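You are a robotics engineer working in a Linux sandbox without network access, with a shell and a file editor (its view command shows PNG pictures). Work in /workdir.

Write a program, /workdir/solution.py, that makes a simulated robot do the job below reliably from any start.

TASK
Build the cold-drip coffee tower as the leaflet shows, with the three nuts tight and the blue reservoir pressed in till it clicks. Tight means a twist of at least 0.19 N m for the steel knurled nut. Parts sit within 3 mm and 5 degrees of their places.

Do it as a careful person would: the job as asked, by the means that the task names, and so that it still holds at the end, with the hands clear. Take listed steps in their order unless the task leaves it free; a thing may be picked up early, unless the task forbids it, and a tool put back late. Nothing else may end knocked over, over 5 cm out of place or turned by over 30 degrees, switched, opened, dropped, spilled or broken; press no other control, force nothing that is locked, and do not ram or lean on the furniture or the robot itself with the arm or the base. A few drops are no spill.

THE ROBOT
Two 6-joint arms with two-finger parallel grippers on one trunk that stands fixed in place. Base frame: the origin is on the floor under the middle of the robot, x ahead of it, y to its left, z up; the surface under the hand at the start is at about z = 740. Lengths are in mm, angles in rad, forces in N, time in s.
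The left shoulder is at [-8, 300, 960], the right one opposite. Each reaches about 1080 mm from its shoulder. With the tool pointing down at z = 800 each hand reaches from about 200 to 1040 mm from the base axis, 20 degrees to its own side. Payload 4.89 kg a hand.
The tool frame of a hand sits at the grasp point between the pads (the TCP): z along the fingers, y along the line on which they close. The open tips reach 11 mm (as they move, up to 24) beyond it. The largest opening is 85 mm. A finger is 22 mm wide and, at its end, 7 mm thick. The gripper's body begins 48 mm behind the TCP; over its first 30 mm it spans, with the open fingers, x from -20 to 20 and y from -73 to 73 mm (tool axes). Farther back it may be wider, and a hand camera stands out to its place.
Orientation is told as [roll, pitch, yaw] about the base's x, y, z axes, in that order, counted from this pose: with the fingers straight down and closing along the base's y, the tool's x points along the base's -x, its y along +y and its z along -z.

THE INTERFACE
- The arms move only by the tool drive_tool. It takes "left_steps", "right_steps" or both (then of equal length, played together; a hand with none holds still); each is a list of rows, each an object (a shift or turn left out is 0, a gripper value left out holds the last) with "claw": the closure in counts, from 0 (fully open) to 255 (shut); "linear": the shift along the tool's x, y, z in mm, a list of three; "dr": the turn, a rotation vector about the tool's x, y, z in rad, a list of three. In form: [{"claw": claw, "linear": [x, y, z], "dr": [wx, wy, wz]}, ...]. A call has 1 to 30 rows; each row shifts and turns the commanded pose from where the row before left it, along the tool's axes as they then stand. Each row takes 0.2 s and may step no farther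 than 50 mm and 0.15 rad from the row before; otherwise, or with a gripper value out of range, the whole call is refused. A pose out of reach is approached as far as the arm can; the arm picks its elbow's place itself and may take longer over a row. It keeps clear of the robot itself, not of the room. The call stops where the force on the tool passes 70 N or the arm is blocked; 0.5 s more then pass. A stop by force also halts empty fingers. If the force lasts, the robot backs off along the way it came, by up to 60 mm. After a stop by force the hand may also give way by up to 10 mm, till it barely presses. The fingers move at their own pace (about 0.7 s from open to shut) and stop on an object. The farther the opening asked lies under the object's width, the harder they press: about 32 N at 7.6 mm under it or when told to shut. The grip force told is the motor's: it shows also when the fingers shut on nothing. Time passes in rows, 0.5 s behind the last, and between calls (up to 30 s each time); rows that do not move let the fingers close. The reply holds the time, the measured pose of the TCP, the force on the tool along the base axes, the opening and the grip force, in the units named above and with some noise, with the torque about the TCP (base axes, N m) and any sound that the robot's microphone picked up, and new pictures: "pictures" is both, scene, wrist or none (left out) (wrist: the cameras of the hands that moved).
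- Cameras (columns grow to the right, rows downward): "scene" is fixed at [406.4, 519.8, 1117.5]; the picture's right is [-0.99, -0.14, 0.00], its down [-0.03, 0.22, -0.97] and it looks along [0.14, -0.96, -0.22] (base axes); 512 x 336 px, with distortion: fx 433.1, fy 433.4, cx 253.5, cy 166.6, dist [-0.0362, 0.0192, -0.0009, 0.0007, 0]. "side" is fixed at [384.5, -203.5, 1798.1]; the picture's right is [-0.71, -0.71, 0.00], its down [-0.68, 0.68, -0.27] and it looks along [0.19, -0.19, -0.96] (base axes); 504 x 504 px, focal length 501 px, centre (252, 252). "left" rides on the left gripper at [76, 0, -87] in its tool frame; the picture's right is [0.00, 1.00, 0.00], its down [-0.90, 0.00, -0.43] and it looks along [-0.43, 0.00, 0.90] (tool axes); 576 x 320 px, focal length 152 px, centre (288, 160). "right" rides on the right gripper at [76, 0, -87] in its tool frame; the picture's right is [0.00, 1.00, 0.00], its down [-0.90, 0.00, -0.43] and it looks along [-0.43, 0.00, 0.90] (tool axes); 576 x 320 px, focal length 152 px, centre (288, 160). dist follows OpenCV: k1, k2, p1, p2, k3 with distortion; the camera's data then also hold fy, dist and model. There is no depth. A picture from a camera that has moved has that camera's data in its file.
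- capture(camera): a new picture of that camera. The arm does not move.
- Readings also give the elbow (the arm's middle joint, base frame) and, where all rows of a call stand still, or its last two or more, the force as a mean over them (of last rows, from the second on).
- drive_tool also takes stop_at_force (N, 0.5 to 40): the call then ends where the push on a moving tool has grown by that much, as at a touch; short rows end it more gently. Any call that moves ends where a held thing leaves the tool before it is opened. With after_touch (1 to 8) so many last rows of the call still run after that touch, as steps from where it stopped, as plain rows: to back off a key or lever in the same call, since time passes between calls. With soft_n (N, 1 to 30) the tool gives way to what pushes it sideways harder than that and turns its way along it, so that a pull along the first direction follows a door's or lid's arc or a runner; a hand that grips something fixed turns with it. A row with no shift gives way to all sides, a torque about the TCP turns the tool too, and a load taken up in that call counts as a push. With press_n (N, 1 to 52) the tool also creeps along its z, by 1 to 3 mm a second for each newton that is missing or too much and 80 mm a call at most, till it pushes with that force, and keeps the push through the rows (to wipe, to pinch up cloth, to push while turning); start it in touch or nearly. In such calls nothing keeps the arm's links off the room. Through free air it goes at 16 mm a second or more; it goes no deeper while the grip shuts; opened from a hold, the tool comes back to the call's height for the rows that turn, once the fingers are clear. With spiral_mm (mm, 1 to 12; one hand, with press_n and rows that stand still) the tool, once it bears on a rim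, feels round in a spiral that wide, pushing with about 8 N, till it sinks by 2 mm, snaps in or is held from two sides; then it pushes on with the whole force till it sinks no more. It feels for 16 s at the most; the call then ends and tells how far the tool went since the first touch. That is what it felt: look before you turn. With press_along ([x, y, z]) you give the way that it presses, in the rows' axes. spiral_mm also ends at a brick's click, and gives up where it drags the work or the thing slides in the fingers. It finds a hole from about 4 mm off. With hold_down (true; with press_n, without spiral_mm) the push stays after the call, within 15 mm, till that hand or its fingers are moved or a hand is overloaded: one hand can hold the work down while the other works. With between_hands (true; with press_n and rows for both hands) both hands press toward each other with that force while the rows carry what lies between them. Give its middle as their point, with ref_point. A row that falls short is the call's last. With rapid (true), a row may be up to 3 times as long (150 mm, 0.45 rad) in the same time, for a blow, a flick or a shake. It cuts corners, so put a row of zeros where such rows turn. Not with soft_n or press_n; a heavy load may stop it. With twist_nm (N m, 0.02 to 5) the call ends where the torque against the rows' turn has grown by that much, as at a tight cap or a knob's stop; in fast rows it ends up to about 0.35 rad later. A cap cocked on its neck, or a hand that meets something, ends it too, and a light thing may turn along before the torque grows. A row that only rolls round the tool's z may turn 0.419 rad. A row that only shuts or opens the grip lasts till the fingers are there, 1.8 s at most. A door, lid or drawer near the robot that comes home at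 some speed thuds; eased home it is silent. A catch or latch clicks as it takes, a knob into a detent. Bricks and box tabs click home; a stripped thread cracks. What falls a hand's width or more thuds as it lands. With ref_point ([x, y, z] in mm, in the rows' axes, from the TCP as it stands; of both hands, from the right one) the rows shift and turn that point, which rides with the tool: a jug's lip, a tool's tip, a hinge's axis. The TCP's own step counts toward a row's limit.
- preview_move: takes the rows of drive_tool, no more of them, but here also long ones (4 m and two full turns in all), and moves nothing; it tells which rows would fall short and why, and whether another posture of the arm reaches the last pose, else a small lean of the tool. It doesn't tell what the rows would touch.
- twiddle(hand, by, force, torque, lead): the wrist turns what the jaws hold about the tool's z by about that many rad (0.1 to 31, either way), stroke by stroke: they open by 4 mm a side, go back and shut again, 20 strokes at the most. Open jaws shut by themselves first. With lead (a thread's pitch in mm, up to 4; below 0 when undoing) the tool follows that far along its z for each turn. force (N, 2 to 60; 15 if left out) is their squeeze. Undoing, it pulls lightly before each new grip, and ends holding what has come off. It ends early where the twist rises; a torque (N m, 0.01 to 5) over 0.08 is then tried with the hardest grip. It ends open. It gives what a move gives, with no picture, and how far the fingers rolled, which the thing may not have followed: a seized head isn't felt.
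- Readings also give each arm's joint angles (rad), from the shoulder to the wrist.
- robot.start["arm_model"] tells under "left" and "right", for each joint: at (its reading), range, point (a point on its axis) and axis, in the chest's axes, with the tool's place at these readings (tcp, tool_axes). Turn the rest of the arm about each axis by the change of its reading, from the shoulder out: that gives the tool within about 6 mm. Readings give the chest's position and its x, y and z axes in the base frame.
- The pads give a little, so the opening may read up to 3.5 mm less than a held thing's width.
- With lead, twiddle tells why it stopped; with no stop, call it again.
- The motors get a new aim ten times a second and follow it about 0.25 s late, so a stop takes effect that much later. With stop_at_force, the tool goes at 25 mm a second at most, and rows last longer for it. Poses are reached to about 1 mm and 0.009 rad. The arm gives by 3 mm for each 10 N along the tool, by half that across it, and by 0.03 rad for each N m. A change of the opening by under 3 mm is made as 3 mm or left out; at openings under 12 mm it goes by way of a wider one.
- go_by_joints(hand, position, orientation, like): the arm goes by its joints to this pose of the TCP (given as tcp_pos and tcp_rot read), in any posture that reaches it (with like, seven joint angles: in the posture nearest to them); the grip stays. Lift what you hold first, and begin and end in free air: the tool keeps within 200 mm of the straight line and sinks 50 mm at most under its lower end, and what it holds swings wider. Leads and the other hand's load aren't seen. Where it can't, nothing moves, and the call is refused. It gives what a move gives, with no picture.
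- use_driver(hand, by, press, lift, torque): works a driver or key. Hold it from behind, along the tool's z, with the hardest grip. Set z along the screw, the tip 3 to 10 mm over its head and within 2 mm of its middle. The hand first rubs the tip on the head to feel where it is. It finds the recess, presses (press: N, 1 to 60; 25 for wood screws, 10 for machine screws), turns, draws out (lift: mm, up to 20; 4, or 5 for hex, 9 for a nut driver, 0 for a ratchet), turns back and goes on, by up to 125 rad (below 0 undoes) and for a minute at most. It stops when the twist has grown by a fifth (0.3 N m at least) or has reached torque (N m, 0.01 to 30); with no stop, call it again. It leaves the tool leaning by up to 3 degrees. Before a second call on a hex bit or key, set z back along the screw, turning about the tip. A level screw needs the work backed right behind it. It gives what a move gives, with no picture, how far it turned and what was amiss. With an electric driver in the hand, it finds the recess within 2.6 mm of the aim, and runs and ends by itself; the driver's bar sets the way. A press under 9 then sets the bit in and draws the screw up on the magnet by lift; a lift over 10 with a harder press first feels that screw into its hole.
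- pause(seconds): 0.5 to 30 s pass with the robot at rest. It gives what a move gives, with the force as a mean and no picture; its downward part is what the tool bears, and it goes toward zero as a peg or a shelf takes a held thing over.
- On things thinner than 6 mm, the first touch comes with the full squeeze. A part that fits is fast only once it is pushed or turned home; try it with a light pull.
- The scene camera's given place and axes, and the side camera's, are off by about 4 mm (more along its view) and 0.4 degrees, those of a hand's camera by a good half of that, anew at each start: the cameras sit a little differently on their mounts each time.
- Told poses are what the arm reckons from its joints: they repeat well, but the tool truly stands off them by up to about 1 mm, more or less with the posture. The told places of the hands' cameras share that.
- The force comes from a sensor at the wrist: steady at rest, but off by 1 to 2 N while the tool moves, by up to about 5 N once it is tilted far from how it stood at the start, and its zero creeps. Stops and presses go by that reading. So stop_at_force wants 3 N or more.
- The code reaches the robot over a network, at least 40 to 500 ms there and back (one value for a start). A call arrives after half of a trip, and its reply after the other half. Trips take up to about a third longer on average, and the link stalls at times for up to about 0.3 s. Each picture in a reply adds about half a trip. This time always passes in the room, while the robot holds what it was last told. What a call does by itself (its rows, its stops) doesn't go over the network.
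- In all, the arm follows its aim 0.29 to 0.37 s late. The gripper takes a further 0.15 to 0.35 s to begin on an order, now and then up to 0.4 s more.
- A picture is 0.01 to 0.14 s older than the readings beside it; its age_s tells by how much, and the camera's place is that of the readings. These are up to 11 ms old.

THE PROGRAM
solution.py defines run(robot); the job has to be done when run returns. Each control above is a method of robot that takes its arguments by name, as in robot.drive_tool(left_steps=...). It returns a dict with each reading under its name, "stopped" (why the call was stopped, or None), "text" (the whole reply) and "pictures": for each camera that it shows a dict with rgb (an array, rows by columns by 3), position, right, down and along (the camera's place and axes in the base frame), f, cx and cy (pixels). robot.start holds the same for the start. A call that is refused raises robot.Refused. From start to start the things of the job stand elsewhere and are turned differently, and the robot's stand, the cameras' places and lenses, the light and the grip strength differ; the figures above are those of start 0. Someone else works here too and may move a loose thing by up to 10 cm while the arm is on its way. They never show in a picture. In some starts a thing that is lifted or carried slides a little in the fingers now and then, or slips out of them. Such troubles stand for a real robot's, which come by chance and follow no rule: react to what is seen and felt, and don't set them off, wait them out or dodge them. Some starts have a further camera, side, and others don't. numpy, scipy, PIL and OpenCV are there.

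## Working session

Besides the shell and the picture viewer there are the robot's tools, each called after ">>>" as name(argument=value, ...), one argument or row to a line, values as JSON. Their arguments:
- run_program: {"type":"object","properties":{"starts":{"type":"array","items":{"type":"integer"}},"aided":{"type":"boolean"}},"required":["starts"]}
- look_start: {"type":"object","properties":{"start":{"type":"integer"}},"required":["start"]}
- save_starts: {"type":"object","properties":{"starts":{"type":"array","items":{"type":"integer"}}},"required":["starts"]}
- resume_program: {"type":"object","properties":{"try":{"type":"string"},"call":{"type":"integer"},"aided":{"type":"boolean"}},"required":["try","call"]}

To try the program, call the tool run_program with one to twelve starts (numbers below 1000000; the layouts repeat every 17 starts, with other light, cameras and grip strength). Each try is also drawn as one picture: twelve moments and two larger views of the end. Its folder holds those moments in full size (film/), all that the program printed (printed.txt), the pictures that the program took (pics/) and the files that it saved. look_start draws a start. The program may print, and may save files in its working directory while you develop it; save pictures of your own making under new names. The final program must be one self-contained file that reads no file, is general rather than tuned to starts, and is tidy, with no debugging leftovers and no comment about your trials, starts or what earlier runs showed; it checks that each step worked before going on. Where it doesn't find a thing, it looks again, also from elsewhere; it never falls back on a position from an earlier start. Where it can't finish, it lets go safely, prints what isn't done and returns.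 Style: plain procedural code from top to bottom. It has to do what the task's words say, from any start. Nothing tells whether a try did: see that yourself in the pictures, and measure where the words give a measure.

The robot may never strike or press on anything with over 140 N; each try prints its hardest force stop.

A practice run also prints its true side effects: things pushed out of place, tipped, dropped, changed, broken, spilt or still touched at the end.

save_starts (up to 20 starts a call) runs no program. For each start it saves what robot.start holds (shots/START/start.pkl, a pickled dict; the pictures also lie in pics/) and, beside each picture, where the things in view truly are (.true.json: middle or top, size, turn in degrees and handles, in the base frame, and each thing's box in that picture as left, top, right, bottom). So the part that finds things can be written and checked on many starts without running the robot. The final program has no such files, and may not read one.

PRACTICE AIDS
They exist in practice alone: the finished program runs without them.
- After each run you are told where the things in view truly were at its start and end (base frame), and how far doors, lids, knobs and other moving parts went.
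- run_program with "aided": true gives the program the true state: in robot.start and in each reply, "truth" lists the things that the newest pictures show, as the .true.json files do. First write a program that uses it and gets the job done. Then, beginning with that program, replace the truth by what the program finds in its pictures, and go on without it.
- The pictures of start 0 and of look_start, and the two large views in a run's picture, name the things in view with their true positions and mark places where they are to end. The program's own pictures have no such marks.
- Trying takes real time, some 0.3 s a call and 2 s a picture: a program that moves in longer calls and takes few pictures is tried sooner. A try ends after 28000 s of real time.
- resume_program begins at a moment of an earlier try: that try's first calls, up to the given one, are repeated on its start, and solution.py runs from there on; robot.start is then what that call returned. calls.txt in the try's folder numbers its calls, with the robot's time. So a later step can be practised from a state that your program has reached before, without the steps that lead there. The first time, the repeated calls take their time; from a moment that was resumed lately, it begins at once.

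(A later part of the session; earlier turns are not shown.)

```bash
cd /workdir && cat src/35_find.py
```

```text
# ---------------------------------------------------------------- finding things

# Brightness, redness and yellowness against the mat, as logarithms: their means, then the triangle of their spreads.
MATERIALS = {
    "mat": [-0.05, 0.0, 0.0, 0.19, -0.016, 0.010, -0.012, 0.004, 0.012],
    "pine": [0.0, 0.075, 0.042, 0.14, -0.018, 0.013, -0.013, 0.006, 0.011],
    "wall": [-0.31, 0.051, -0.012, 0.19, -0.007, 0.016, -0.011, 0.018, 0.019],
    "walnut": [-0.87, 0.242, 0.127, 0.20, -0.046, 0.043, -0.059, 0.031, 0.037],
    "sheen": [-0.50, 0.135, 0.005, 0.13, -0.028, 0.022, -0.024, 0.014, 0.016],
    "oak": [-0.65, 0.208, 0.310, 0.22, -0.014, 0.017, -0.035, 0.026, 0.032],
    "copper": [-1.15, 0.581, 0.637, 0.30, -0.100, 0.047, -0.207, 0.074, 0.083],
    "brass": [-1.00, 0.262, 1.005, 0.32, -0.065, 0.031, -0.271, 0.078, 0.195],
    "black": [-1.30, 0.020, -0.062, 0.28, -0.026, 0.026, -0.028, 0.021, 0.037],
    "blue": [-0.70, -0.290, -0.380, 0.17, 0.040, 0.060, 0.040, 0.040, 0.035],
    "glass": [-0.27, -0.069, -0.074, 0.13, 0.002, 0.027, 0.010, 0.020, 0.021],
    "white": [0.06, -0.027, -0.068, 0.19, -0.015, 0.010, -0.012, 0.004, 0.013],
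    "steel": [-0.35, 0.005, -0.057, 0.28, -0.034, 0.022, -0.045, 0.017, 0.023]}
MADE_OF = {"tower": "walnut", "bar": "oak", "rack": "oak", "reservoir": "blue", "spreader": "black", "dripper": "brass",
           "sleeve": "copper", "plate": "walnut", "cover": "walnut", "carafe": "glass", "cylinder": "glass",
           "filter": "white", "nut": "steel"}
FURNITURE = ("tower", "bar", "rack")
PALE = ("steel", "white", "glass")
CELL, LEVELS = 4.0, 28
LEAST_MATCH, SEEN_WELL = 0.5, 0.63
# The bench, from where the base is set out: its front edge, the leaflet's foot, the wall and the next kit's near corner.
BENCH_FRONT, LEAFLET_FOOT, WALL, NEIGHBOUR = -350.0, 256.0, -400.0, (-85.0, 127.0)


def floor_grid(low, high, step):
    x, y = np.meshgrid(np.arange(low[0], high[0], step), np.arange(low[1], high[1], step), indexing="ij")
    return np.stack([x, y, 0 * x + TABLE], -1)


def mat_colour(views, low, high):
    points = floor_grid(low, high, 8).reshape(-1, 3)
    return np.median(np.concatenate([sample(view["rgb"], project(view, points))[in_sight(view, points, [])]
                                     for view in views]), 0)


def on_bench(home, points):
    """Which points on the table are within this kit's part of the bench."""
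    x, y, _ = np.moveaxis(points - home, -1, 0)
    return (x > BENCH_FRONT) & (x < LEAFLET_FOOT) & (y > WALL) & (y < np.where(x < NEIGHBOUR[0], 220, NEIGHBOUR[1]))


def tell_materials(view, mat, home=None):
    """Adds to the view how likely each pixel is to show each material; pale ones are told only against the bench."""
    red, green, blue = np.log((view["rgb"] + 4) / (mat + 4)).transpose(2, 0, 1)
    tint = np.stack([(red + green + blue) / 3, red - green, green - blue], -1)
    odds = {}
    for name, numbers in MATERIALS.items():
        spread = np.zeros((3, 3), np.float32)
        spread[np.tril_indices(3)] = numbers[3:]
        off = (tint - np.float32(numbers[:3])) @ np.linalg.inv(spread).T
        odds[name] = (1 + (off ** 2).sum(-1) / 5) ** -4 / np.linalg.det(spread)
    total = sum(odds.values()) + 1.5 * odds["mat"] + 0.05
    view["shows"] = {name: odds[name] / total for name in set(MADE_OF.values())}
    view["shows"]["steel"] += view["shows"]["white"]
    view["shows"]["walnut"] += odds["sheen"] / total
    if home is not None:
        pixels = np.stack(np.meshgrid(np.arange(tint.shape[1]), np.arange(tint.shape[0])), -1)
        rays = np.dstack([(pixels - view["middle"]) / view["f"], np.ones(tint.shape[:2])]) @ view["pose"][:3, :3].T
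        eye = view["pose"][:3, 3]
        bench = on_bench(home, eye + rays * (TABLE - eye[2]) / np.minimum(rays[..., 2:], -1e-3))
        for name in PALE:
            view["shows"][name] *= bench


def body_points(kind):
    """Points spread through a kind of thing and through a skin of air round it."""
    corners = CREASES[kind][:, 0]
    points = np.random.default_rng(0).uniform(corners.min(0) - 10, corners.max(0) + 10, (40000, 3))
    points = points[points[:, 2] < (30 if kind == "tower" else 100)]
    depth = np.min([distance_to(solid, points) for solid in SOLIDS[kind]], 0)
    return points[depth < -1.5][:110], points[(depth > 4) & (depth < 9)][:110]


BODIES = {kind: body_points(kind) for kind in SOLIDS}


def lowest(kind, pose):
    return carry(pose, CREASES[kind][:, 0])[:, 2].min()


def resting_tilts(kind):
    """The tilts at which a kind of thing can rest on a flat top."""
    if kind not in STEPS:
        return [0.0]
    profile = np.array([[side * radius, z] for radius, *ends in STEPS[kind] for z in ends for side in (-1, 1)], float)
    faces = ConvexHull(profile).equations
    tilts = np.unique(np.round(np.arccos(-faces[:, 1]), 3))
    return tilts[:2] if kind == "sleeve" else tilts


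def resting_poses(kind):
    """The ways that a kind of thing can rest, with its middle over the origin."""
    period = 1 if kind in STEPS else 180 if kind in ("bar", "rack") else 120
    for tilt in list(resting_tilts(kind)) + ([1.05, 2.05] if kind in ("reservoir", "cylinder", "carafe") else []):
        for yaw in range(0, 360, 20) if np.sin(tilt) > 0.01 else range(0, period, 10):
            pose = spun(frame(), yaw) @ frame(axes=turn([0, tilt, 0]))
            middle = middle_of(kind, pose)
            yield shifted(pose, [-middle[0], -middle[1], -lowest(kind, pose)])


def perches(kind):
    """Heights over the table at which its lowest point may be: on the table, a plate, the rack, the base or the bar."""
    if kind in FURNITURE:
        return [0]
    return [0, 12, 22, 26] + {"reservoir": [14], "carafe": [14], "dripper": [2]}.get(kind, [])


def material_volume(views, material, floor):
    """For each cell over the floor grid, how much the views that show it agree on this material."""
    cells = (floor[None] + CELL * (np.arange(LEVELS) + 0.5)[:, None, None, None] * UP).astype(np.float32)
    votes, voters = 0, 0
    for view in views:
        if "cells" not in view:
            view["cells"] = project(view, cells).astype(np.float32).reshape(-1, floor.shape[1], 2)
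        free = view["free"].astype(np.float32)
        votes = votes + cv2.remap(view["shows"][material] * free, view["cells"], None, cv2.INTER_LINEAR)
        voters = voters + cv2.remap(free, view["cells"], None, cv2.INTER_LINEAR)
    return (votes / np.maximum(voters, 2)).reshape(cells.shape[:3])


def guesses(kind, volume, floor, allowed, count):
    """The resting poses that best fill the volume with the thing and leave its skin of air empty."""
    margin, (rows, columns) = 36, allowed.shape
    padded = np.pad(volume, ((0, 12), (margin, margin), (margin, margin)))
    found = []
    for pose in resting_poses(kind):
        for perch in {height // 12 * 12 for height in perches(kind)}:
            fill = np.zeros(allowed.shape, np.float32)
            for points, weight in zip(BODIES[kind], (1.0, -0.8)):
                points = carry(pose, points) + perch * UP
                cells = np.floor(points[points[:, 2] > 0] / CELL + [0.5, 0.5, 0]).astype(int) + [margin, margin, 0]
                fill += weight / len(cells) * sum(padded[z, x:x + rows, y:y + columns] for x, y, z in cells)
            for _ in range(count + 1):
                x, y = np.unravel_index(np.argmax(fill * allowed), fill.shape)
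                guess = shifted(pose, floor[x, y] + perch * UP)
                found.append((fill[x, y] + likeliness(kind, guess), guess))
                fill[max(x - 6, 0):x + 7, max(y - 6, 0):y + 7] = 0
    spots = []
    for fill, pose in sorted(found, key=lambda guess: -guess[0]):
        middle = middle_of(kind, pose)
        spot = next((spot for spot in spots if np.linalg.norm((spot["middle"] - middle)[:2]) < 24), None)
        if spot is None and len(spots) < count + 2 and (len(spots) < count or fill > 0.4 * spots[count - 1]["fill"]):
            spots.append({"middle": middle, "fill": fill, "poses": [pose]})
        elif spot and fill > 0.75 * spot["fill"] and len(spot["poses"]) < (24 if count == 1 and spot is spots[0] else 8):
            spot["poses"].append(pose)
    return [pose for spot in spots for pose in spot["poses"]]


def middle_of(kind, pose):
    return carry(pose, BODIES[kind][0].mean(0) * UP)


def likeliness(kind, pose):
    """What speaks for a pose beforehand: things mostly stand the right way up, and seldom on their heads."""
    return 0.1 if pose[2, 2] > 0.999 else -0.1 if pose[2, 2] < -0.9 and kind in STEPS else 0.0


def differs(kind, one, other):
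    """How far, in mm, a thing has to move between two poses, leaving out turns that make no difference."""
    if kind in STEPS:
        ends = np.outer([0, STEPS[kind][-1][2]], UP)
        rim = STEPS[kind][-1][0] * np.linalg.norm(one[:3, 2] - other[:3, 2])
        return max(np.linalg.norm(carry(one, ends) - carry(other, ends), axis=1).max(), rim)
    corners = CREASES[kind][::7, 0]
    turns = (0, 180) if kind in ("bar", "rack") else (0, 120, 240)
    return min(np.linalg.norm(carry(one, corners) - carry(spun(other, angle), corners), axis=1).max() for angle in turns)


def colour_match(views, kind, pose, screens):
    """How much more the thing's material shows inside its outline than just outside it."""
    inside, outside = [[0]], [[0]]
    for view in views:
        eye, shows = view["pose"][:3, 3], view["shows"][MADE_OF[kind]]
        points, _, ways = outline(kind, pose, eye)
        beside, off = on_silhouette(kind, pose, eye, points, ways)
        for values, spots in ((inside, carry(pose, BODIES[kind][0])), (outside, beside[off])):
            values.append(sample(shows, project(view, spots[in_sight(view, spots, screens)])))
    inside, outside = np.concatenate(inside), np.concatenate(outside)
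    return inside.sum() / (len(inside) + 10) - outside.mean()


def at_rest(kind, pose):
    """The pose set exactly on the face and the perch that it nearly rests on; None if it is propped up."""
    tilt = np.arccos(np.clip(pose[2, 2], -1, 1))
    nearest = min(resting_tilts(kind), key=lambda resting: abs(resting - tilt))
    middle = middle_of(kind, pose)
    change = turn((nearest - tilt) * unit(np.cross(UP, pose[:3, 2])))
    level = frame(middle + change @ (pose[:3, 3] - middle), change @ pose[:3, :3])
    drop = min((lowest(kind, level) - TABLE - perch for perch in perches(kind)), key=abs)
    return shifted(level, -drop * UP) if abs(nearest - tilt) < 0.1 and abs(drop) < 3.5 else None


def best_views(views, kind, pose):
    body = carry(pose, BODIES[kind][0])
    worth = [in_sight(view, body, []).mean() / np.linalg.norm(view["pose"][:3, 3] - body[0]) for view in views]
    return [views[index] for index in np.argsort(worth)[:-7:-1]]


def locate(views, kind, guess, screens):
    """Fits a thing near the guess, at rest if that will do; gives its pose and how well it matches the pictures."""
    views, rest, fits = best_views(views, kind, guess), at_rest(kind, guess), []
    if rest is not None:
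        fits.append(fit(views, kind, rest, SLIDING, screens))
    if kind not in FURNITURE:
        pose, score = fit(views, kind, guess, TUMBLING, screens)
        rest = at_rest(kind, pose)
        if rest is None:
            doubt = 0.25 if abs(pose[2, 2]) > 0.98 else 0.06
            fits.append((pose, score - doubt - 0.05 * max(TABLE - 2 - lowest(kind, pose), 0)))
        elif not fits or differs(kind, rest, fits[0][0]) > 1.5:
            fits.append(fit(views, kind, rest, SLIDING, screens, (3, 2)))
    rated = [(pose, score + 0.5 * (colour_match(views, kind, pose, screens) + likeliness(kind, pose))) for pose, score in fits]
    return max(rated, key=lambda result: result[1])


def sharpened(views, kind, rough_poses, screens):
    """The guesses after a rough fit by material, without doubles."""
    poses = []
    for pose in rough_poses:
        standing = kind not in STEPS or abs(pose[2, 2]) > 0.999
        if MADE_OF[kind] not in PALE or not standing:
            pose = fit(best_views(views, kind, pose)[:4], kind, pose, SLIDING if standing else TUMBLING, screens,
                       (9, 9, 6, 4), MADE_OF[kind])[0]
        if all(differs(kind, pose, other) > 5 for other in poses):
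            poses.append(pose)
    return poses


def overlap(kind, pose, solids):
    """The share of a thing that would lie inside these solids."""
    body = BODIES[kind][0]
    body = carry(pose, body[body[:, 2] > SPIGOTS.get(kind, 0)])
    return np.mean(np.min([distance_to(solid, body) for solid in solids] + [np.ones(len(body))], 0) < 0)


def covered_by(view, kind, pose):
    """The pixels of a view that a thing takes up."""
    covered = np.zeros_like(view["open"])
    for solid in solids_at(kind, pose):
        section = ring(12) if solid["round"] else np.array([[1, 1, 0], [1, -1, 0], [-1, -1, 0], [-1, 1, 0]])
        corners = np.concatenate([section - UP, section + UP]) * (solid["half"] + 1.5)
        pixels = project(view, carry(solid["pose"], corners))
        if pixels.max() < 5000:
            cv2.fillConvexPoly(covered, cv2.convexHull(np.round(pixels).astype(np.int32)), 1)
    return covered


def blot_out(views, thing):
    """Marks a thing's pixels as explained; those of a flat one still count for whatever may stand on it."""
    kind = thing["kind"]
    for view in views:
        rest = 1 - covered_by(view, kind, thing["pose"])
        if kind in FURNITURE or kind == "plate":
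            for material in {MADE_OF[kind], "walnut"} | ({"steel"} if kind != "plate" else set()):
                view["shows"][material] = view["shows"][material] * rest
        else:
            view["free"] = view["free"] * rest


def solids_for(things):
    return [solid for thing in things for solid in solids_at(thing["kind"], thing["pose"])]


def in_holders(kind, things):
    """The poses in which the rack or the bar would hold a kind of thing."""
    holder, places, height = ("rack", RACK_PEGS, 12) if kind == "sleeve" else ("bar", BAR_HOLES, 26 - SPIGOTS.get(kind, 0))
    return [shifted(thing["pose"] @ place, height * UP) for thing in things for place in places
            if thing["kind"] == holder and (kind == "sleeve" or kind in SPIGOTS)]


def search(views, wanted, floor, allowed, known, hints=()):
    """Finds the wanted kinds, one thing after the other, where nothing that is known explains the pictures."""
    views = [dict(view, free=view["open"], shows=dict(view["shows"])) for view in views]
    found = []
    for thing in known:
        blot_out(views, thing)
    for kind in (kind for kind in MADE_OF if kind in wanted):
        count, screens = wanted.count(kind), solids_for(known + found)
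        volume = material_volume(views, MADE_OF[kind], floor)
        poses = sharpened(views, kind, guesses(kind, volume, floor, allowed, count), screens)
        poses += in_holders(kind, known + found) + [hint["pose"] for hint in hints if hint["kind"] == kind]
        fits = [locate(views, kind, pose, screens) for pose in poses]
        for pose, score in sorted(fits, key=lambda result: -result[1]):
            if count and score > LEAST_MATCH and overlap(kind, pose, solids_for(known + found)) < 0.05:
                found.append({"kind": kind, "pose": pose, "score": score})
                found[-1]["all"] = fits  # dev
                blot_out(views, found[-1])
                count -= 1
    return found
```

```bash
cd /workdir && cat src/45_look.py src/50_plan.py
```

```text
# ---------------------------------------------------------------- looking

# Where the tool goes to see the whole bench: its place from the tower's foot, its yaw and its lean.
SURVEY = [(150, -185, 180, 0, -6), (70, -185, 160, 0, 0), (-20, -185, 160, 0, 0), (-110, -185, 160, 0, 0),
          (-180, -200, 150, 0, -22), (-180, -20, 150, 0, -22), (-140, 60, 160, 0, 0), (-20, 0, 290, 0, 0), (120, -20, 290, 0, 0)]
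BENCH_SPOTS = [(-240, -320), (-40, -320), (160, -320), (-240, -130), (160, -130), (-200, 70), (160, 50), (-40, -140)]


def tower_pose(job):
    return job["things"][0]["pose"]


def snap(job):
    return job["robot"].capture(camera="right")["pictures"]["right"]


def view_of(job, picture, opening):
    view = make_view(picture, job["mount"], opening)
    tell_materials(view, job["mat"], job.get("home"))
    return view


def look(job):
    job["view"] = view_of(job, snap(job), gap(job))
    return job["view"]


def find_tower(job):
    """Finds the base from high above, and gives the pictures taken for it."""
    pictures = []
    move(job, nudged(job, max(1080 - here(job)[2, 3], 0) * UP))
    for y in (-330, -180):
        for x in (480, 620, 760):
            move(job, frame([x, y, 1080], tool_axes(0, 0)), rest=2)
            pictures.append(snap(job))
        job["mount"] = find_mount(pictures)
        job["mat"] = mat_colour([make_view(picture, job["mount"], 85) for picture in pictures], (450, -560), (780, -250))
        floor = floor_grid((380, -480), (920, y + 330), CELL)
        found = search([view_of(job, picture, 85) for picture in pictures], ["tower"], floor, np.ones(floor.shape[:2]), [])
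        if found and (found[0]["score"] > 0.75 or y > -330):
            job.update(things=[dict(found[0], placed=True)], home=found[0]["pose"][:3, 3])
            return pictures
    raise Trouble("the base with its rods is not in sight")


def survey_pictures(job):
    pictures = []
    set_opening(job, 85)
    for x, y, z, yaw, lean in SURVEY:
        for higher in (0, 60, 140):
            goal = frame(job["home"] + [x, y, z + higher], tool_axes(yaw, lean))
            if clearance(goal, hand_balls(85), solids_of(job))[0] > 12:
                travel(job, goal, rest=2)
                pictures.append(snap(job))
                break
    return pictures


def search_area(job, views, low, high, doubted):
    """Seeks the doubted things, and those that are missing, between two corners on the table."""
    forget(job, doubted)
    floor = floor_grid(low, high, CELL)
    allowed = on_bench(job["home"], floor)
    job["things"] += search(views, missing(job), floor, allowed, job["things"], doubted)
    note("search", describe(job), missing(job))  # dev


def search_bench(job, views):
    foot = job["home"][:2]
    search_area(job, views, foot + [BENCH_FRONT, WALL], foot + [LEAFLET_FOOT + 20, 220], loose_things(job))


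def survey(job):
    search_bench(job, [view_of(job, picture, 85) for picture in survey_pictures(job)])


def first_survey(job):
    """Learns the camera's mount, the light and the tower's exact place, and finds the parts."""
    pictures = find_tower(job)
    pictures += survey_pictures(job)
    job["mount"] = find_mount(pictures)
    foot = job["home"][:2]
    job["mat"] = mat_colour([make_view(picture, job["mount"], 85) for picture in pictures], foot + [-300, -370], foot + [240, 85])
    views = [view_of(job, picture, 85) for picture in pictures]
    job["things"][0]["pose"] = fit(views, "tower", tower_pose(job), SLIDING, (), (5, 3, 2, 2))[0]
    search_bench(job, views)


def viewpoints(job, target, count):
    """Poses of the tool that show a point from close by and from different sides."""
    poses, rays, screens = [], [], solids_for(built(job))
    balls = carried_balls(job)
    for axes in (tool_axes(yaw, lean) for yaw in range(-150, 151, 30) for lean in (-20, 15, 40)):
        eye_height = rise_to_safety(frame(-axes @ CAMERA[:3, 3], axes), balls) + 2
        for across, down in ((0, -0.25), (-0.7, -0.2), (0.7, -0.2), (0, -0.6)):
            ray = unit(axes @ CAMERA[:3, :3] @ [across, down, 1])
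            for farther in (0, 70) if ray[2] < -0.4 else ():
                distance = max((target[2] - eye_height) / ray[2], 120) + farther
                poses.append(frame(target - distance * ray - axes @ CAMERA[:3, 3], axes))
                rays.append(distance * ray)
    poses, rays = np.array(poses), np.array(rays)
    hidden = np.min([first_hit(solid, target, target - rays, 8) for solid in screens], 0) < 1
    worth = np.where(clearance(poses, balls, solids_of(job), 14) > 12.5, 1.0, 0) * np.where(hidden, 50, 130) \
        / np.linalg.norm(rays, axis=1)
    joints, last, chosen, novelty = np.nan_to_num(joints_for(poses)), joints_for(here(job))[0], [], np.ones(len(poses))
    for _ in range(count):
        index = np.argmax(worth * novelty / (1 + 0.12 * np.abs(joints - np.nan_to_num(last)).max(1)))
        if worth[index] > 0:
            chosen.append(poses[index])
        novelty, last = np.minimum(novelty, np.linalg.norm(unit(rays) - unit(rays[index]), axis=1)), joints[index]
    return chosen


def look_around(job, target, count):
    if not job["held"]:
        set_opening(job, 85)
    views = []
    for pose in viewpoints(job, target, count):
        travel(job, pose, rest=2)
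        views.append(look(job))
    return views


def search_near(job, spot, count=4):
    """Takes a close look round a spot, and seeks anew all that was thought to be there."""
    spot = np.array([spot[0], spot[1], TABLE + 25])
    views = look_around(job, spot, count)
    doubted = [thing for thing in loose_parts(job) if np.linalg.norm((middle_of(thing["kind"], thing["pose"]) - spot)[:2]) < 70]
    known = len(job["things"]) - len(doubted)
    search_area(job, views, spot[:2] - 140, spot[:2] + 140, doubted)
    for thing in job["things"][known:]:
        thing["inspected"] = np.linalg.norm((middle_of(thing["kind"], thing["pose"]) - spot)[:2]) < 70


def find_missing(job, kinds):
    """Looks over the bench, and then into each part of it, till no thing of these kinds is missing."""
    if set(kinds) & set(missing(job)):
        survey(job)
    for spot in BENCH_SPOTS:
        if set(kinds) & set(missing(job)):
            search_near(job, job["home"][:2] + spot, 3)


def past_load(job, view):
    """The view without the part that the held thing takes up."""
    if not job["held"]:
        return view
    pose = view["pose"] @ np.linalg.inv(job["mount"]) @ job["held"]["in_tool"]
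    return dict(view, open=view["open"] * (1 - covered_by(view, job["held"]["kind"], pose)))


def fit_tower(job, views, shift, angle, reaches):
    """The motion that lays all that is built on the pictures, and how well it does."""
    base, *parts = built(job)
    stack = [thing for thing in parts if thing["kind"] in ("plate", "sleeve")]
    pose, score = fit([past_load(job, view) for view in views], "tower", base["pose"], np.diag([shift, shift, 0.7, 0.003, 0.003, angle]),
                      solids_for(others(parts, stack) + loose_things(job)), reaches, company=stack)
    note(f"  tower {score:.2f}", np.round(pose[:3, 3] - base["pose"][:3, 3], 1), np.round(turn_vector(pose[:3, :3] @ base["pose"][:3, :3].T), 3))  # dev
    return pose @ np.linalg.inv(base["pose"]), score


def shift_tower(job, motion):
    """Lets all that is built follow a motion, as far as that runs along the table."""
    old = tower_pose(job)
    middle = carry(motion @ old, 100 * UP)
    new = frame([*middle[:2], TABLE], turn(turn_vector(motion[:3, :3]) * UP) @ old[:3, :3])
    for thing in built(job):
        thing["pose"] = new @ np.linalg.inv(old) @ thing["pose"]


def measure_tower(job):
    """Looks at the tower from three sides to learn exactly how it stands, since its base can slide."""
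    views = look_around(job, carry(tower_pose(job), 130 * UP), 3)
    motion, score = fit_tower(job, views, 4.0, 0.05, (6, 4, 2, 2))
    if score < 0.5:
        floor = floor_grid(tower_pose(job)[:2, 3] - 130, tower_pose(job)[:2, 3] + 130, CELL)
        for found in search(views, ["tower"], floor, np.ones(floor.shape[:2]), []):
            pose = min(same_poses("tower", found["pose"]), key=lambda pose: apart(pose, tower_pose(job))[1])
            shift_tower(job, pose @ np.linalg.inv(tower_pose(job)))
        motion, score = fit_tower(job, views, 4.0, 0.05, (6, 4, 2, 2))
    if score < 0.4:
        raise Trouble("the tower cannot be made out")
    shift_tower(job, motion)
    return views


# ---------------------------------------------------------------- choosing grips

HANDLES = {"carafe": [0], "sleeve": [0], "cylinder": [1], "filter": [2, 0], "spreader": [1], "nut": [1], "dripper": [2],
           "reservoir": [1], "cover": [2, 1]}
LEANS = [sign * lean for lean in (0, 15, 30, 38, 46, 56, 70, 90, 110, 130, 150, 180) for sign in (1, -1)][1:-1]
WIDER_TO_TAKE, WIDER_IF_TIGHT, WIDER_TO_LET_GO = 13.0, 8.0, 6.0
LEAST_ROOM, AMPLE_ROOM = 5.0, 10.0


def pinch_faces(kind):
    """Where the pads can pinch a kind of thing: the width there, the points that they may touch, the tool's yaws."""
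    if kind == "plate":
        x, z = np.meshgrid(np.arange(30, 56.5, 1.0), np.arange(0, 12.5, 1.0))
        return [(28.0, np.c_[x.ravel(), 0 * x.ravel(), z.ravel()], (0, 180), [[x, 0, z] for x in (44, 50) for z in (8, 10, 12, 14)])]
    return [(2 * radius, np.outer(np.arange(low, high + 0.1, 0.5), UP), (0,),
             np.outer(np.linspace(high - 3.5, low + 5, int(np.ceil((high - low - 8.5) / 13)) + 1), UP))
            for radius, low, high in (STEPS[kind][index] for index in HANDLES[kind])]


def pad_places(kind, width, axes, spots):
    """Where the tool may stand for a pinch, each with what that costs: the pads' middles on a spot, or only their corners."""
    tip = finger_tip(width)
    for spot in spots:
        for side, depth in [(0, 5.5), (0, 9), (0, 15)] + {"carafe": [(-6, 15), (6, 15)], "filter": [(0, 3.5)]}.get(kind, []):
            yield spot - axes @ [side, 0, tip - depth], 0.12 * abs(depth - 15) + 0.015 * spot[2] + 0.1 * abs(side)
    if kind in STEPS and 0.4 < abs(axes[0, 2]) < 0.99:
        corners, across = np.array([[11, 0, tip], [-11, 0, tip]]) @ axes.T, np.sign(axes[0, 2]) * np.eye(3)[0]
        end = 2 if axes[2, 2] < 0 else STEPS[kind][-1][2] - 2
        yield end * UP - corners[np.argmax(corners[:, 2] * axes[2, 2])], 2.5
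        for spot in spots if width < 30 else ():
            yield spot + (width / 2 - 2) * across - corners[np.argmax(corners @ across)], 2.0 + 0.015 * spot[2]


@lru_cache(maxsize=None)
def grips_for(kind):
    """The ways to hold a kind of thing, as tool poses in its own frame, the best first."""
    grips = []
    for number, (width, face, yaws, spots) in enumerate(pinch_faces(kind)):
        tip, balls = finger_tip(width), hand_balls(round(width + 4))
        for yaw, lean in product(yaws, LEANS):
            tools = []
            for place, cost in pad_places(kind, width, tool_axes(yaw, lean), np.array(spots)):
                tool = frame(place, tool_axes(yaw, lean))
                local = carry(np.linalg.inv(tool), face)
                touched = local[(np.abs(local[:, 0]) < 10) & (local[:, 2] < tip - 1) & (local[:, 2] > tip - 36)]
                room = min((distance_to(solid, carry(tool, balls[:, :3])) - balls[:, 3]).min() for solid in SOLIDS[kind])
                if len(touched) > 8 and room > 1.2 and all(apart(tool, other)[0] > 1.5 for other in tools):
                    tools.append(tool)
                    cost += 0.025 * abs(lean) + 0.15 * max(20 - np.linalg.norm(np.ptp(touched, axis=0)), 0) + 2 * number
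                    grips.append({"tool": tool, "width": width, "lean": lean, "cost": cost})
    return sorted(grips, key=lambda grip: grip["cost"])


def same_poses(kind, pose):
    """The poses in which a thing looks the same as in this one."""
    poses = [spun(pose, angle) for angle in range(0, 360, 15 if kind in STEPS else 120)]
    if kind == "sleeve" and pose[2, 2] < 0.9:
        poses += [pose @ frame([0, 0, STEPS[kind][0][2]], POINTING_DOWN) for pose in poses]
    return np.array(poses)


def room_for(tools, opening, world):
    balls = hand_balls(round(min(opening, 85)))
    return np.minimum(clearance(tools, balls, world[0], AMPLE_ROOM - 3.5) + 3.5, clearance(tools, balls, world[1], AMPLE_ROOM))


def way_out(tool, back, rise):
    """Poses from the tool's pose on: first back along the fingers, then straight up."""
    drawn_back = shifted(tool, -back * tool[:3, 2])
    return [tool] + line(tool, drawn_back, 8)[:int(back)] + line(drawn_back, shifted(drawn_back, rise * UP), 10)


def best_hold(kind, pose, grip, wider, world, least_rise=0.0, skews=(0,)):
    """The best pose of the tool for this grip on a thing, with a clear way to it from above; None if there is none.

    With a skew (degrees) the fingers come at a slant to a lying thing, and swing it round as they shut."""
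    poses, width = same_poses(kind, pose), grip["width"]
    pads = (poses @ grip["tool"] @ [0, 0, finger_tip(width) - 6, 1])[:, :3]
    poses = np.array([spun(frame(pad), skew) @ shifted(same, -pad) for skew in skews for same, pad in zip(poses, pads)])
    tools = poses @ grip["tool"]
    joints = joints_for(tools)
    strain = 0.25 * np.abs(joints[:, 5]) + 0.6 * np.abs(joints[:, 4] - 1.5) + 4 * np.maximum(np.abs(joints[:, 5]) - 2.6, 0) \
        + 0.1 * np.abs(np.repeat(skews, len(pads)))
    tips = tools @ np.array([[x, y * (width + wider + 14) / 2, finger_tip(width), 1] for x in (-11, 11) for y in (-1, 1)]).T
    likely, rooms = (tools[:, 2, 2] < 0.3) & (tips[:, 2].min(1) > TABLE) & ~np.isnan(strain), np.full(len(tools), -99.0)
    rooms[likely] = room_for(tools[likely], width + wider, world)
    opening, best = min(width + wider, 85), None
    for index in np.argsort(np.nan_to_num(strain, nan=99) - rooms)[:5]:
        if rooms[index] < LEAST_ROOM or (best and best["worth"] >= rooms[index] - strain[index]):
            break
        tool = tools[index]
        rise = max(rise_to_safety(tool, loaded_balls(width, kind, np.linalg.inv(grip["tool"]))), least_rise)
        for back in (0, 30):
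            way = way_out(tool, back, rise)
            if clearance(way, hand_balls(round(opening)), solids_at(kind, pose)).min() > 1.0:
                room = min(room_for(way, opening, world).min(), room_for(way_out(tool, 0, rise), width, world).min())
                if room >= LEAST_ROOM and (not best or room - strain[index] > best["worth"]):
                    best = {"pose": poses[index], "opening": opening, "back": back, "rise": rise, "room": room,
                            "worth": room - strain[index]}
                break
    return best


def plan_move(grips, take, put):
    """The best of these grips that works at both ends of a move. Each end gives the hold for a grip, or None."""
    best = None
    for grip in grips:
        if best and grip["cost"] > best["grip"]["cost"] + 0.5 * (2 * AMPLE_ROOM - best["take"]["room"] - best["put"]["room"]):
            break
        end = put(grip)
        start = end and (not best or end["worth"] + AMPLE_ROOM - grip["cost"] > best["worth"]) and take(grip)
        if start and (not best or start["worth"] + end["worth"] - grip["cost"] > best["worth"]):
            best = {"grip": grip, "take": start, "put": end, "worth": start["worth"] + end["worth"] - grip["cost"]}
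    return best


def holds_at(kind, pose, wider, world, least_rise=0.0, skews=(0,)):
    """A function that gives the best hold of each grip on a thing at this pose, and remembers it."""
    known, tilt = {}, np.degrees(np.arccos(np.clip(pose[2, 2], -1, 1)))

    def hold(grip):
        if id(grip) not in known:
            hopeless = kind != "sleeve" and abs(abs(grip["lean"]) - tilt) > 100
            known[id(grip)] = None if hopeless else best_hold(kind, pose, grip, wider, world, least_rise, skews)
        return known[id(grip)]
    return hold
```

```bash
cd /workdir && cat src/55_choose.py src/70_run.py dev_hooks.py dev_main.py
```

```text
# ---------------------------------------------------------------- choosing what to move

def step_for(kind, onto, height, entry, rod=None, fall=0):
    """A part, the kind of thing that takes it, its height over the table, and how far above that it enters."""
    return {"kind": kind, "onto": onto, "height": height, "entry": entry, "rod": rod, "fall": fall}


LEAFLET = [step_for("carafe", "tower", 14, 8)] \
    + [step_for("sleeve", "tower", 22, ROD_TOP - 22, rod) for rod in range(3)] \
    + [step_for("plate", "tower", 106, ROD_TOP - 106), step_for("cylinder", "plate", 102, 16),
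       step_for("filter", "cylinder", 122, 42, fall=8), step_for("spreader", "cylinder", 157.5, 6.5)] \
    + [step_for("sleeve", "tower", 118, ROD_TOP - 118, rod) for rod in range(3)] \
    + [step_for("plate", "tower", 202, ROD_TOP - 202)] \
    + [step_for("nut", "tower", ROD_TOP - 2, 2, rod) for rod in range(3)] \
    + [step_for("dripper", "plate", 190, 13), step_for("reservoir", "dripper", 220, 12), step_for("cover", "reservoir", 291.5, 6.5)]
NUT_HOME, NUT_TORQUE = 214.0, 0.3
SHOVE = 55.0


def receiver_of(job, step):
    return [thing for thing in built(job) if thing["kind"] == step["onto"]][-1]


def seat_of(job, step):
    place = receiver_of(job, step)["pose"] @ (frame() if step["rod"] is None else ARMS[step["rod"]])
    return frame([*place[:2, 3], TABLE + step["height"]], tower_pose(job)[:3, :3])


def ways_to_put(job, step):
    """A function that gives the hold at a step's seat for each grip. A nut has to be held along its axis."""
    kind, seat = step["kind"], shifted(seat_of(job, step), step["fall"] * UP)
    holds = holds_at(kind, seat, WIDER_TO_LET_GO, surroundings(job), 230 if kind == "carafe" else step["entry"] + 22)
    return lambda grip: None if kind == "nut" and grip["lean"] else holds(grip)


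def ways_to_take(job, thing, tight, without=()):
    """A function that gives the hold on a thing for each grip. In a tight place it tries narrower and slanted ones."""
    kind, pose, world = thing["kind"], thing["pose"], surroundings(job, [thing, *without], tight)
    if not tight:
        return holds_at(kind, pose, WIDER_TO_TAKE, world)
    narrow, slanted = holds_at(kind, pose, WIDER_IF_TIGHT, world), holds_at(kind, pose, 20, world, skews=(-25, 25))
    return lambda grip: narrow(grip) or (slanted(grip) if abs(pose[2, 2]) < 0.7 else None)


def free_spots(job, thing):
    """Places on the bench with the most room round them, and well away from the wall."""
    spots = floor_grid(job["home"][:2] + [BENCH_FRONT + 70, WALL + 120], job["home"][:2] + [LEAFLET_FOOT - 60, 170], 15)
    spots = spots[on_bench(job["home"], spots)]
    firm, loose = surroundings(job, [thing])
    room = np.min([distance_to(solid, spots + 10 * UP) for solid in firm[1:] + loose], 0)
    worth = np.minimum(room, 110) - 0.5 * np.maximum(job["home"][1] + WALL + 240 - spots[:, 1], 0) \
        - 0.5 * np.maximum(430 - spots[:, 0], 0) - 1000 * (room < (80 if thing["kind"] == "plate" else 50))
    chosen = []
    for index in np.argsort(-worth):
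        if worth[index] > -500 and len(chosen) < 4 and all(np.linalg.norm(spots[index] - spot) > 70 for spot in chosen):
            chosen.append(spots[index])
    return chosen


def parking_poses(job, thing):
    """Steady poses for a thing on free parts of the bench: upright ones first, then lying ones."""
    kind, spots = thing["kind"], free_spots(job, thing)
    upright = [spun(frame(), yaw) for yaw in range(0, 120 if kind == "plate" else 1, 30) if kind not in ("dripper", "reservoir")]
    lying = [spun(frame(), yaw) @ frame(axes=turn([0, tilt, 0]))
             for tilt in resting_tilts(kind) if np.sin(tilt) > 0.95 for yaw in range(0, 360, 45)]
    return [shifted(pose, spot - [*middle_of(kind, pose)[:2], lowest(kind, pose)])
            for poses in (upright, lying) for spot in spots for pose in poses]


def plan_parking(job, thing, take, onward=None):
    """A move to a free place from which the thing can go on to its seat, or else can be gripped most nearly from its top."""
    kind, world = thing["kind"], surroundings(job, [thing])
    grips, stopgaps = [grip for grip in grips_for(kind) if take(grip)], []
    later_grips = [grip for grip in grips_for(kind) if grips and onward and onward(grip)]
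    for pose in parking_poses(job, thing) if grips else ():
        holds = holds_at(kind, pose, WIDER_TO_TAKE, world)
        plan = plan_move(grips, take, holds)
        if plan and (not onward or any(map(holds, later_grips))):
            return plan
        if plan:
            steep_first = sorted(grips_for(kind), key=lambda grip: abs(grip["lean"]))
            stopgaps.append((next(abs(grip["lean"]) for grip in steep_first if holds(grip)), plan))
    return min(stopgaps, key=lambda stopgap: stopgap[0])[1] if stopgaps else None


def things_on(job, thing):
    """The loose parts that lie on this one or lean on it."""
    lifted, middle = solids_at(thing["kind"], shifted(thing["pose"], 6 * UP)), middle_of(thing["kind"], thing["pose"])
    return [other for other in others(loose_parts(job), [thing]) if middle_of(other["kind"], other["pose"])[2] > middle[2]
            and min(distance_to(solid, carry(other["pose"], skin_points(other["kind"]))).min() for solid in lifted) < 0]


def in_the_way(job, thing, tight):
    """The loose parts that keep the hand from a thing."""
    parts = others(loose_parts(job), [thing])
    take = ways_to_take(job, thing, tight, parts)
    for grip in filter(take, grips_for(thing["kind"])):
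        way = way_out(take(grip)["pose"] @ grip["tool"], take(grip)["back"], take(grip)["rise"])
        near = [part for part in parts if clearance(way, hand_balls(round(take(grip)["opening"])), solids_for([part])).min() < LEAST_ROOM]
        if len(near) == 1:
            yield near[0]
            parts = others(parts, near)


def choose_move(job, step):
    """The next move toward a step: the thing to take, the plan for it if any, and whether it goes to its seat."""
    kind, put = step["kind"], ways_to_put(job, step)
    things = sorted((thing for thing in loose_parts(job) if thing["kind"] == kind), key=lambda thing: -thing["score"])
    bare = [thing for thing in things if not things_on(job, thing)]
    for tight in (False, True):
        takes, best = [ways_to_take(job, thing, tight) for thing in bare], None
        for thing, take in zip(bare, takes):
            plan = not (best and best[1]["worth"] > 11) and plan_move(grips_for(kind), take, put)
            if plan and (not best or plan["worth"] > best[1]["worth"]):
                best = thing, plan, True
        if best:
            return best
        for thing, take in zip(bare, takes):
            plan = plan_parking(job, thing, take, put)
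            if plan:
                return thing, plan, False
        for thing in things:
            for other in things_on(job, thing) or in_the_way(job, thing, tight):
                plan = plan_parking(job, other, ways_to_take(job, other, tight))
                if plan:
                    return other, plan, False
    return (things_on(job, things[0]) or things)[0], None, False


def shoves(job, thing, solids):
    """The ways to shove a thing toward free room, the best first: where it is met, the way off it there, the shove."""
    kind, pose = thing["kind"], thing["pose"]
    skin, middle = carry(pose, skin_points(kind)), middle_of(kind, pose)
    ends = carry(pose, np.outer([0, STEPS[kind][-1][2]], UP)) if kind in STEPS and abs(pose[2, 2]) < 0.7 else []
    points = np.array([[*point[:2], skin[:, 2].min()] for point in [middle, *ends]])
    solids = [solid for solid in solids if distance_to(solid, points[0] - 2 * UP) > 1]

    def freedom(shift):
        x, y, _ = (points + shift - job["home"]).T
        room = np.min([distance_to(solid, points + shift + 8 * UP) for solid in solids], 0)
        return np.mean(np.minimum(room, 30) + 0.2 * np.minimum(y - WALL, 200) + np.minimum(x - BENCH_FRONT, 50))

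    found = [(points[0], -way, SHOVE * way) for way in ring(12)]
    for end in points[1:]:
        out = unit(end - points[0])
        found += [(end, out, -SHOVE * turn(angle * UP) @ out) for angle in (0, 0.3, -0.3, 0.6, -0.6)]
    found = [(spot, out, shove) for spot, out, shove in found if freedom(shove) > freedom(0 * UP) + 1
             and min(distance_to(solid, skin + share * shove).min() for solid in solids for share in (0.3, 0.6, 1)) > -1]
    return sorted(found, key=lambda stroke: -freedom(stroke[2]))


def plan_push(job, thing):
    """The start and the end of a stroke by which the shut fingers shove a thing toward free room."""
    world, own, balls = surroundings(job, [thing], True), solids_for([thing]), hand_balls(0)
    slants = [tool_axes(yaw, lean) for lean in (0, 25, -25, 45, -45, 60) for yaw in range(0, 360, 30)]
    for (spot, out, shove), side, axes in product(shoves(job, thing, world[0] + world[1]), (0, 6, -6), slants):
        hand = balls[:, :3] @ axes.T
        low = hand[:, 2] - balls[:, 3]
        origin = spot + side * np.cross(UP, out) - [*hand[low < low.min() + 7, :2].mean(0), low.min() - 3]
        backs = np.arange(6, 110, 3)[:, None] * out
        gaps = np.min([distance_to(solid, origin + hand + backs[:, None]) - balls[:, 3] for solid in own], (0, 2))
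        start = frame(origin + backs[np.argmax(gaps > 3.5)], axes)
        end, rise = shifted(start, shove), rise_to_safety(start, balls)
        if room_for([start, end], 0, world).min() >= LEAST_ROOM and clearance(way_out(start, 0, rise), balls, own).min() > 2 \
                and room_for(way_out(start, 0, rise) + line(start, end) + way_out(end, 0, rise), 0, world).min() >= LEAST_ROOM:
            return start, end
    raise Trouble(f"the fingers cannot get at the {thing['kind']}")


# ---------------------------------------------------------------- the job

FASTENINGS = {"nut": screw_down, "reservoir": press_home}


def set_down(job, hold):
    held = job["held"]
    travel(job, shifted(hold["pose"] @ held["grip"]["tool"], hold["rise"] * UP), rest=2)
    see_in_hand(job, [look(job)])
    tool = hold["pose"] @ np.linalg.inv(held["in_tool"])
    if not feel_to(job, shifted(tool, 6 * UP), 5, 5):
        feel_to(job, shifted(tool, -6 * UP), 1.0, 3.5)
    let_go(job, hold["opening"], hold["back"])
    rise_clear(job)
    held.update(pose=hold["pose"], inspected=hold["pose"][2, 2] > 0.999)


def push_free(job, thing):
    """Shoves a thing that cannot be gripped where it is."""
    start, end = plan_push(job, thing)
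    note("push", thing["kind"], np.round(start[:3, 3]), np.round(end[:3, 3] - start[:3, 3]), np.round(start[:3, 2], 2))  # dev
    travel(job, shifted(start, rise_to_safety(start, hand_balls(0)) * UP), opening=0)
    if not feel_to(job, start, 5, 5):
        feel_to(job, end, 3, 8)
        feel_to(job, between(job["aim"], start, 0.1), 3, 8)
    rise_clear(job, 10)


def free_hand(job):
    """Brings the hand up out of trouble, and puts down what it still holds."""
    held = job["held"]
    if has_lost_grip(job):
        job.update(held=None, unsure=held_at(job))
        forget(job, [held])
        set_opening(job, held["grip"]["width"] + WIDER_TO_LET_GO)
    if rise_clear(job, 12) and job["held"]:
        let_go(job, held["grip"]["width"] + WIDER_TO_LET_GO)
        forget(job, [held])
        rise_clear(job, 12)
    if job["held"]:
        world = surroundings(job, [held])
        holds = (best_hold(held["kind"], pose, held["grip"], WIDER_TO_TAKE, world) for pose in parking_poses(job, held))
        set_down(job, next(filter(None, holds), held["taken"]))


def home_of(job, step):
    """Where a step's part ends up."""
    return shifted(seat_of(job, step), (NUT_HOME - step["height"]) * UP * (step["kind"] == "nut"))


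def seen_near(job, kind, guess, views):
    """A part's pose near a guess on the tower, and how well the views bear that out."""
    screens = screens_of(job, {"kind": kind})
    pose, score = fit(views, kind, guess, np.diag([1, 1, 1.5, 0.03, 0.03, 0.005]), screens, (4, 3, 2))
    match = colour_match(views, kind, pose, screens)
    note(f"  seen {score:.2f} {match:.2f}", np.round(pose[:3, 3] - guess[:3, 3], 1), round(differs(kind, pose, guess), 1))  # dev
    return pose, score + 0.5 * match


def is_seated(job, step, views):
    """Whether these views show a step's part in its place; if they do, it counts as built."""
    kind, home = step["kind"], home_of(job, step)
    motion, tower_score = fit_tower(job, views, 1.5, 0.01, (4, 3, 2))
    pose, score = seen_near(job, kind, motion @ home, views)
    if tower_score < 0.4 or score < SEEN_WELL or differs(kind, pose, motion @ home) > 3.5:
        return False
    job["things"].append({"kind": kind, "pose": home, "placed": True})
    shift_tower(job, motion)
    note("  seated", true_offset(job, job["things"][-1]))  # dev
    return True


def look_again(job, step):
    """Looks where something went wrong; tells whether the step's part has ended up in its place all the same."""
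    kind, spot = step["kind"], job["unsure"]
    if np.linalg.norm((spot - tower_pose(job)[:3, 3])[:2]) < 110:
        views = measure_tower(job)
        if kind in missing(job):
            views = look_around(job, middle_of(kind, home_of(job, step)), 3) + views
            heights = np.arange(0, step["entry"] + 15, 5)
            fits = [seen_near(job, kind, shifted(home_of(job, step), height * UP), views) for height in heights]
            pose, score = max(fits, key=lambda result: result[1])
            if (job["fastened"] or kind not in FASTENINGS) and score < fits[0][1] + 0.06 and is_seated(job, step, views):
                return True
            if score > SEEN_WELL:
                job["things"].append({"kind": kind, "pose": pose, "score": score, "inspected": True})
                return False
    search_near(job, spot)
    return False


def fit_part(job, step, plan):
    """Takes the held part to its seat, fastens it and lets go; tells whether it is then seen there."""
    thing, seat = job["held"], seat_of(job, step)
    job.update(heard="", unsure=seat[:3, 3], fastened=False)
    insert(job, step, dict(plan["put"], seat=shifted(seat, step["fall"] * UP)))
    if step["kind"] in FASTENINGS:
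        FASTENINGS[step["kind"]](job)
    job["fastened"] = True
    forget(job, [thing])
    let_go(job, max(plan["put"]["opening"], gap(job)))
    rise_clear(job, also=solids_at(step["kind"], home_of(job, step)))
    set_opening(job, 85)
    return is_seated(job, step, [look(job)])


def make_move(job, step):
    """Makes the next move toward a step; tells whether the step is done."""
    kind = step["kind"]
    if not any(thing["kind"] == kind for thing in loose_parts(job)):
        find_missing(job, [kind])
    if not any(thing["kind"] == kind for thing in loose_parts(job)):
        job["unsure"] = seat_of(job, step)[:3, 3]
        raise Trouble(f"no {kind} is to be found")
    thing, plan, final = choose_move(job, step)
    job["unsure"] = middle_of(thing["kind"], thing["pose"])
    if not thing.get("inspected") and (not plan or thing["score"] < 0.7 or thing["pose"][2, 2] < 0.999):
        return False
    if not plan:
        push_free(job, thing)
        return False
    note(thing["kind"], "final" if final else "park", plan["grip"]["lean"], f"{plan['take']['room']:.0f}/{plan['put']['room']:.0f}", np.round(thing["pose"][:3, 3]), f"tilt {np.degrees(np.arccos(min(thing['pose'][2, 2], 1))):.0f} t={job['reply']['time']:.0f}")  # dev
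    pick_up(job, thing, plan["grip"], plan["take"])
    if final:
        return fit_part(job, step, plan)
    set_down(job, plan["put"])
    job["unsure"] = None
    return False


def do_step(job, step):
    """Works at a step till it is seen to be done. After each trouble it looks again, after every third at the whole bench."""
    job.update(unsure=None, fastened=False)
    troubles, upset = 0, False
    if step["kind"] == "plate":
        measure_tower(job)
    for _ in range(24):
        try:
            if upset:
                free_hand(job)
            if upset and troubles % 3 == 0:
                survey(job)
            upset = False
            if job["unsure"] is not None and look_again(job, step):
                return
            job["unsure"] = None
            if make_move(job, step):
                return
        except (Trouble, job["robot"].Refused) as trouble:
            print(f"{step['kind']}: {trouble}")
            dev_trouble(job)  # dev
            troubles, upset = troubles + 1, True
            if troubles > 9:
                break
    raise Trouble(f"the {step['kind']} could not be fitted")


def move_left_hand_aside(robot):
    start = tool_pose(robot.start, "left")
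    raised = frame([*start[:2, 3], max(start[2, 3], 1100)], start[:3, :3])
    rows = rows_through(start, line(start, raised, 45) + line(raised, frame([450, 250, 1300], start[:3, :3]), 45))
    for first in range(0, len(rows), 30):
        robot.drive_tool(left_steps=rows[first:first + 30])


def run(robot):
    job = {"robot": robot, "reply": robot.start, "aim": tool_pose(robot.start), "things": [], "held": None, "heard": ""}
    done = 0
    try:
        move_left_hand_aside(robot)
        first_survey(job)
        find_missing(job, KIT)
        for step in LEAFLET:
            do_step(job, step)
            done += 1
        print("The tower is built.")
    except (Trouble, robot.Refused) as trouble:
        print(f"Giving up: {trouble}. Not fitted: {', '.join(step['kind'] for step in LEAFLET[done:])}.")
    try:
        if job["things"]:
            free_hand(job)
            travel(job, frame(job["home"] + [-110, -160, 300], tool_axes(0, 0)))
    except (Trouble, robot.Refused) as trouble:
        print(f"The hand could not be cleared: {trouble}")


import pickle as _pk, os as _os
_DEV={'log':None,'n':0}
def note(*a):
    if _DEV['log']: print(*a,file=_DEV['log'],flush=True)
def describe(job):
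    return ' '.join(f"{t['kind'][:3]}{t['score']:.2f}"+(f"t{np.degrees(np.arccos(min(t['pose'][2,2],1))):.0f}" if t['pose'][2,2]<.999 else '') for t in job['things'] if not t.get('placed'))
def extra(job):
    return ' | '.join(l for l in job['reply']['text'].split('\n') if not any(w in l for w in ('tcp','left_','elbow','chest','joint','_force','time')))
def true_offset(job,thing):
    T=[t for t in getattr(job['robot'],'truth',[]) if thing['kind'] in t['name'].replace('reservoir cover','cover')]
    if not T: return ''
    t=min(T,key=lambda t:np.linalg.norm(np.r_[t['centre'][:2],t['foot_top_z'][0]]-thing['pose'][:3,3]))
    return f"TRUE {np.round(np.r_[t['centre'][:2],t['foot_top_z'][0]]-thing['pose'][:3,3],1)} t{t['tilt']}"
def dev_trouble(job):
    _DEV['troubles']=_DEV.get('troubles',0)+1
    if _DEV['troubles']>_DEV.get('most',9) or job['reply']['time']>_DEV.get('until',2700): raise SystemExit('dev abort')
def dev_drop(job,hold):
    if _DEV.get('drop'): _DEV['drop'](job,hold)


class _Spy:
    def __init__(s,r): s.r=r;s.start=r.start;s.Refused=r.Refused;s.calls=0;s.truth={}
    def __getattr__(s,n):
        f=getattr(s.r,n)
        def g(**k):
            s.calls+=1;o=f(**k)
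            if 'truth' in o: s.truth=o['truth']
            return o
        return g
def _state(job):
    return _pk.loads(_pk.dumps({k:([{a:b for a,b in t.items() if a!='all'} for t in v] if k=='things' else v) for k,v in job.items() if k not in('robot','reply','held','view')}))
_run,_snap,_do=run,snap,do_step
_PICS=[]
def snap(job):
    p=_snap(job);h=job['held']
    _pk.dump(dict(pic=p,tool=here(job),gap=gap(job),state=_state(job),held=[t is h for t in job['things']].index(True) if h else None,truth=job['robot'].truth,call=job['robot'].calls),open(f"p{_DEV['n']:03d}.pkl",'wb'));_DEV['n']+=1
    if len(job['things'])>1: note(f"  pic {_DEV['n']-1}")
    return p
def do_step(job,step):
    i=[s is step for s in LEAFLET].index(True)
    _pk.dump(_state(job),open(f'state{i}.pkl','wb'));note(f"== step {i} call {job['robot'].calls}")
    _do(job,step)
def run(robot):
    try: _run2(robot)
    except BaseException as e:
        import traceback;note('CRASH',traceback.format_exc()[-900:]);print('CRASH',repr(e)[:150])
def _run2(robot):
    np.set_printoptions(precision=3,suppress=True,linewidth=200)
    _DEV['log']=open('log.txt','w');spy=_Spy(robot)
    cfg=eval(open('/workdir/resume.txt').read() or 'None') if _os.path.exists('/workdir/resume.txt') else None
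    import builtins
    global print
    def print(*a,**k):
        builtins.print(*a,**k)
        if 'file' not in k: builtins.print('!!',*a,file=_DEV['log'],flush=True)
    if not cfg: return _run(spy)
    folder,first,last,calls=cfg;spy.calls=calls
    job=_pk.load(open(f'/workdir/runs/{folder}/state{first}.pkl','rb'));job.update(robot=spy,reply=robot.start,held=None);job.setdefault("aim",here(job));job.setdefault("heard","")
    for step in LEAFLET[first:last+1]: do_step(job,step)
```

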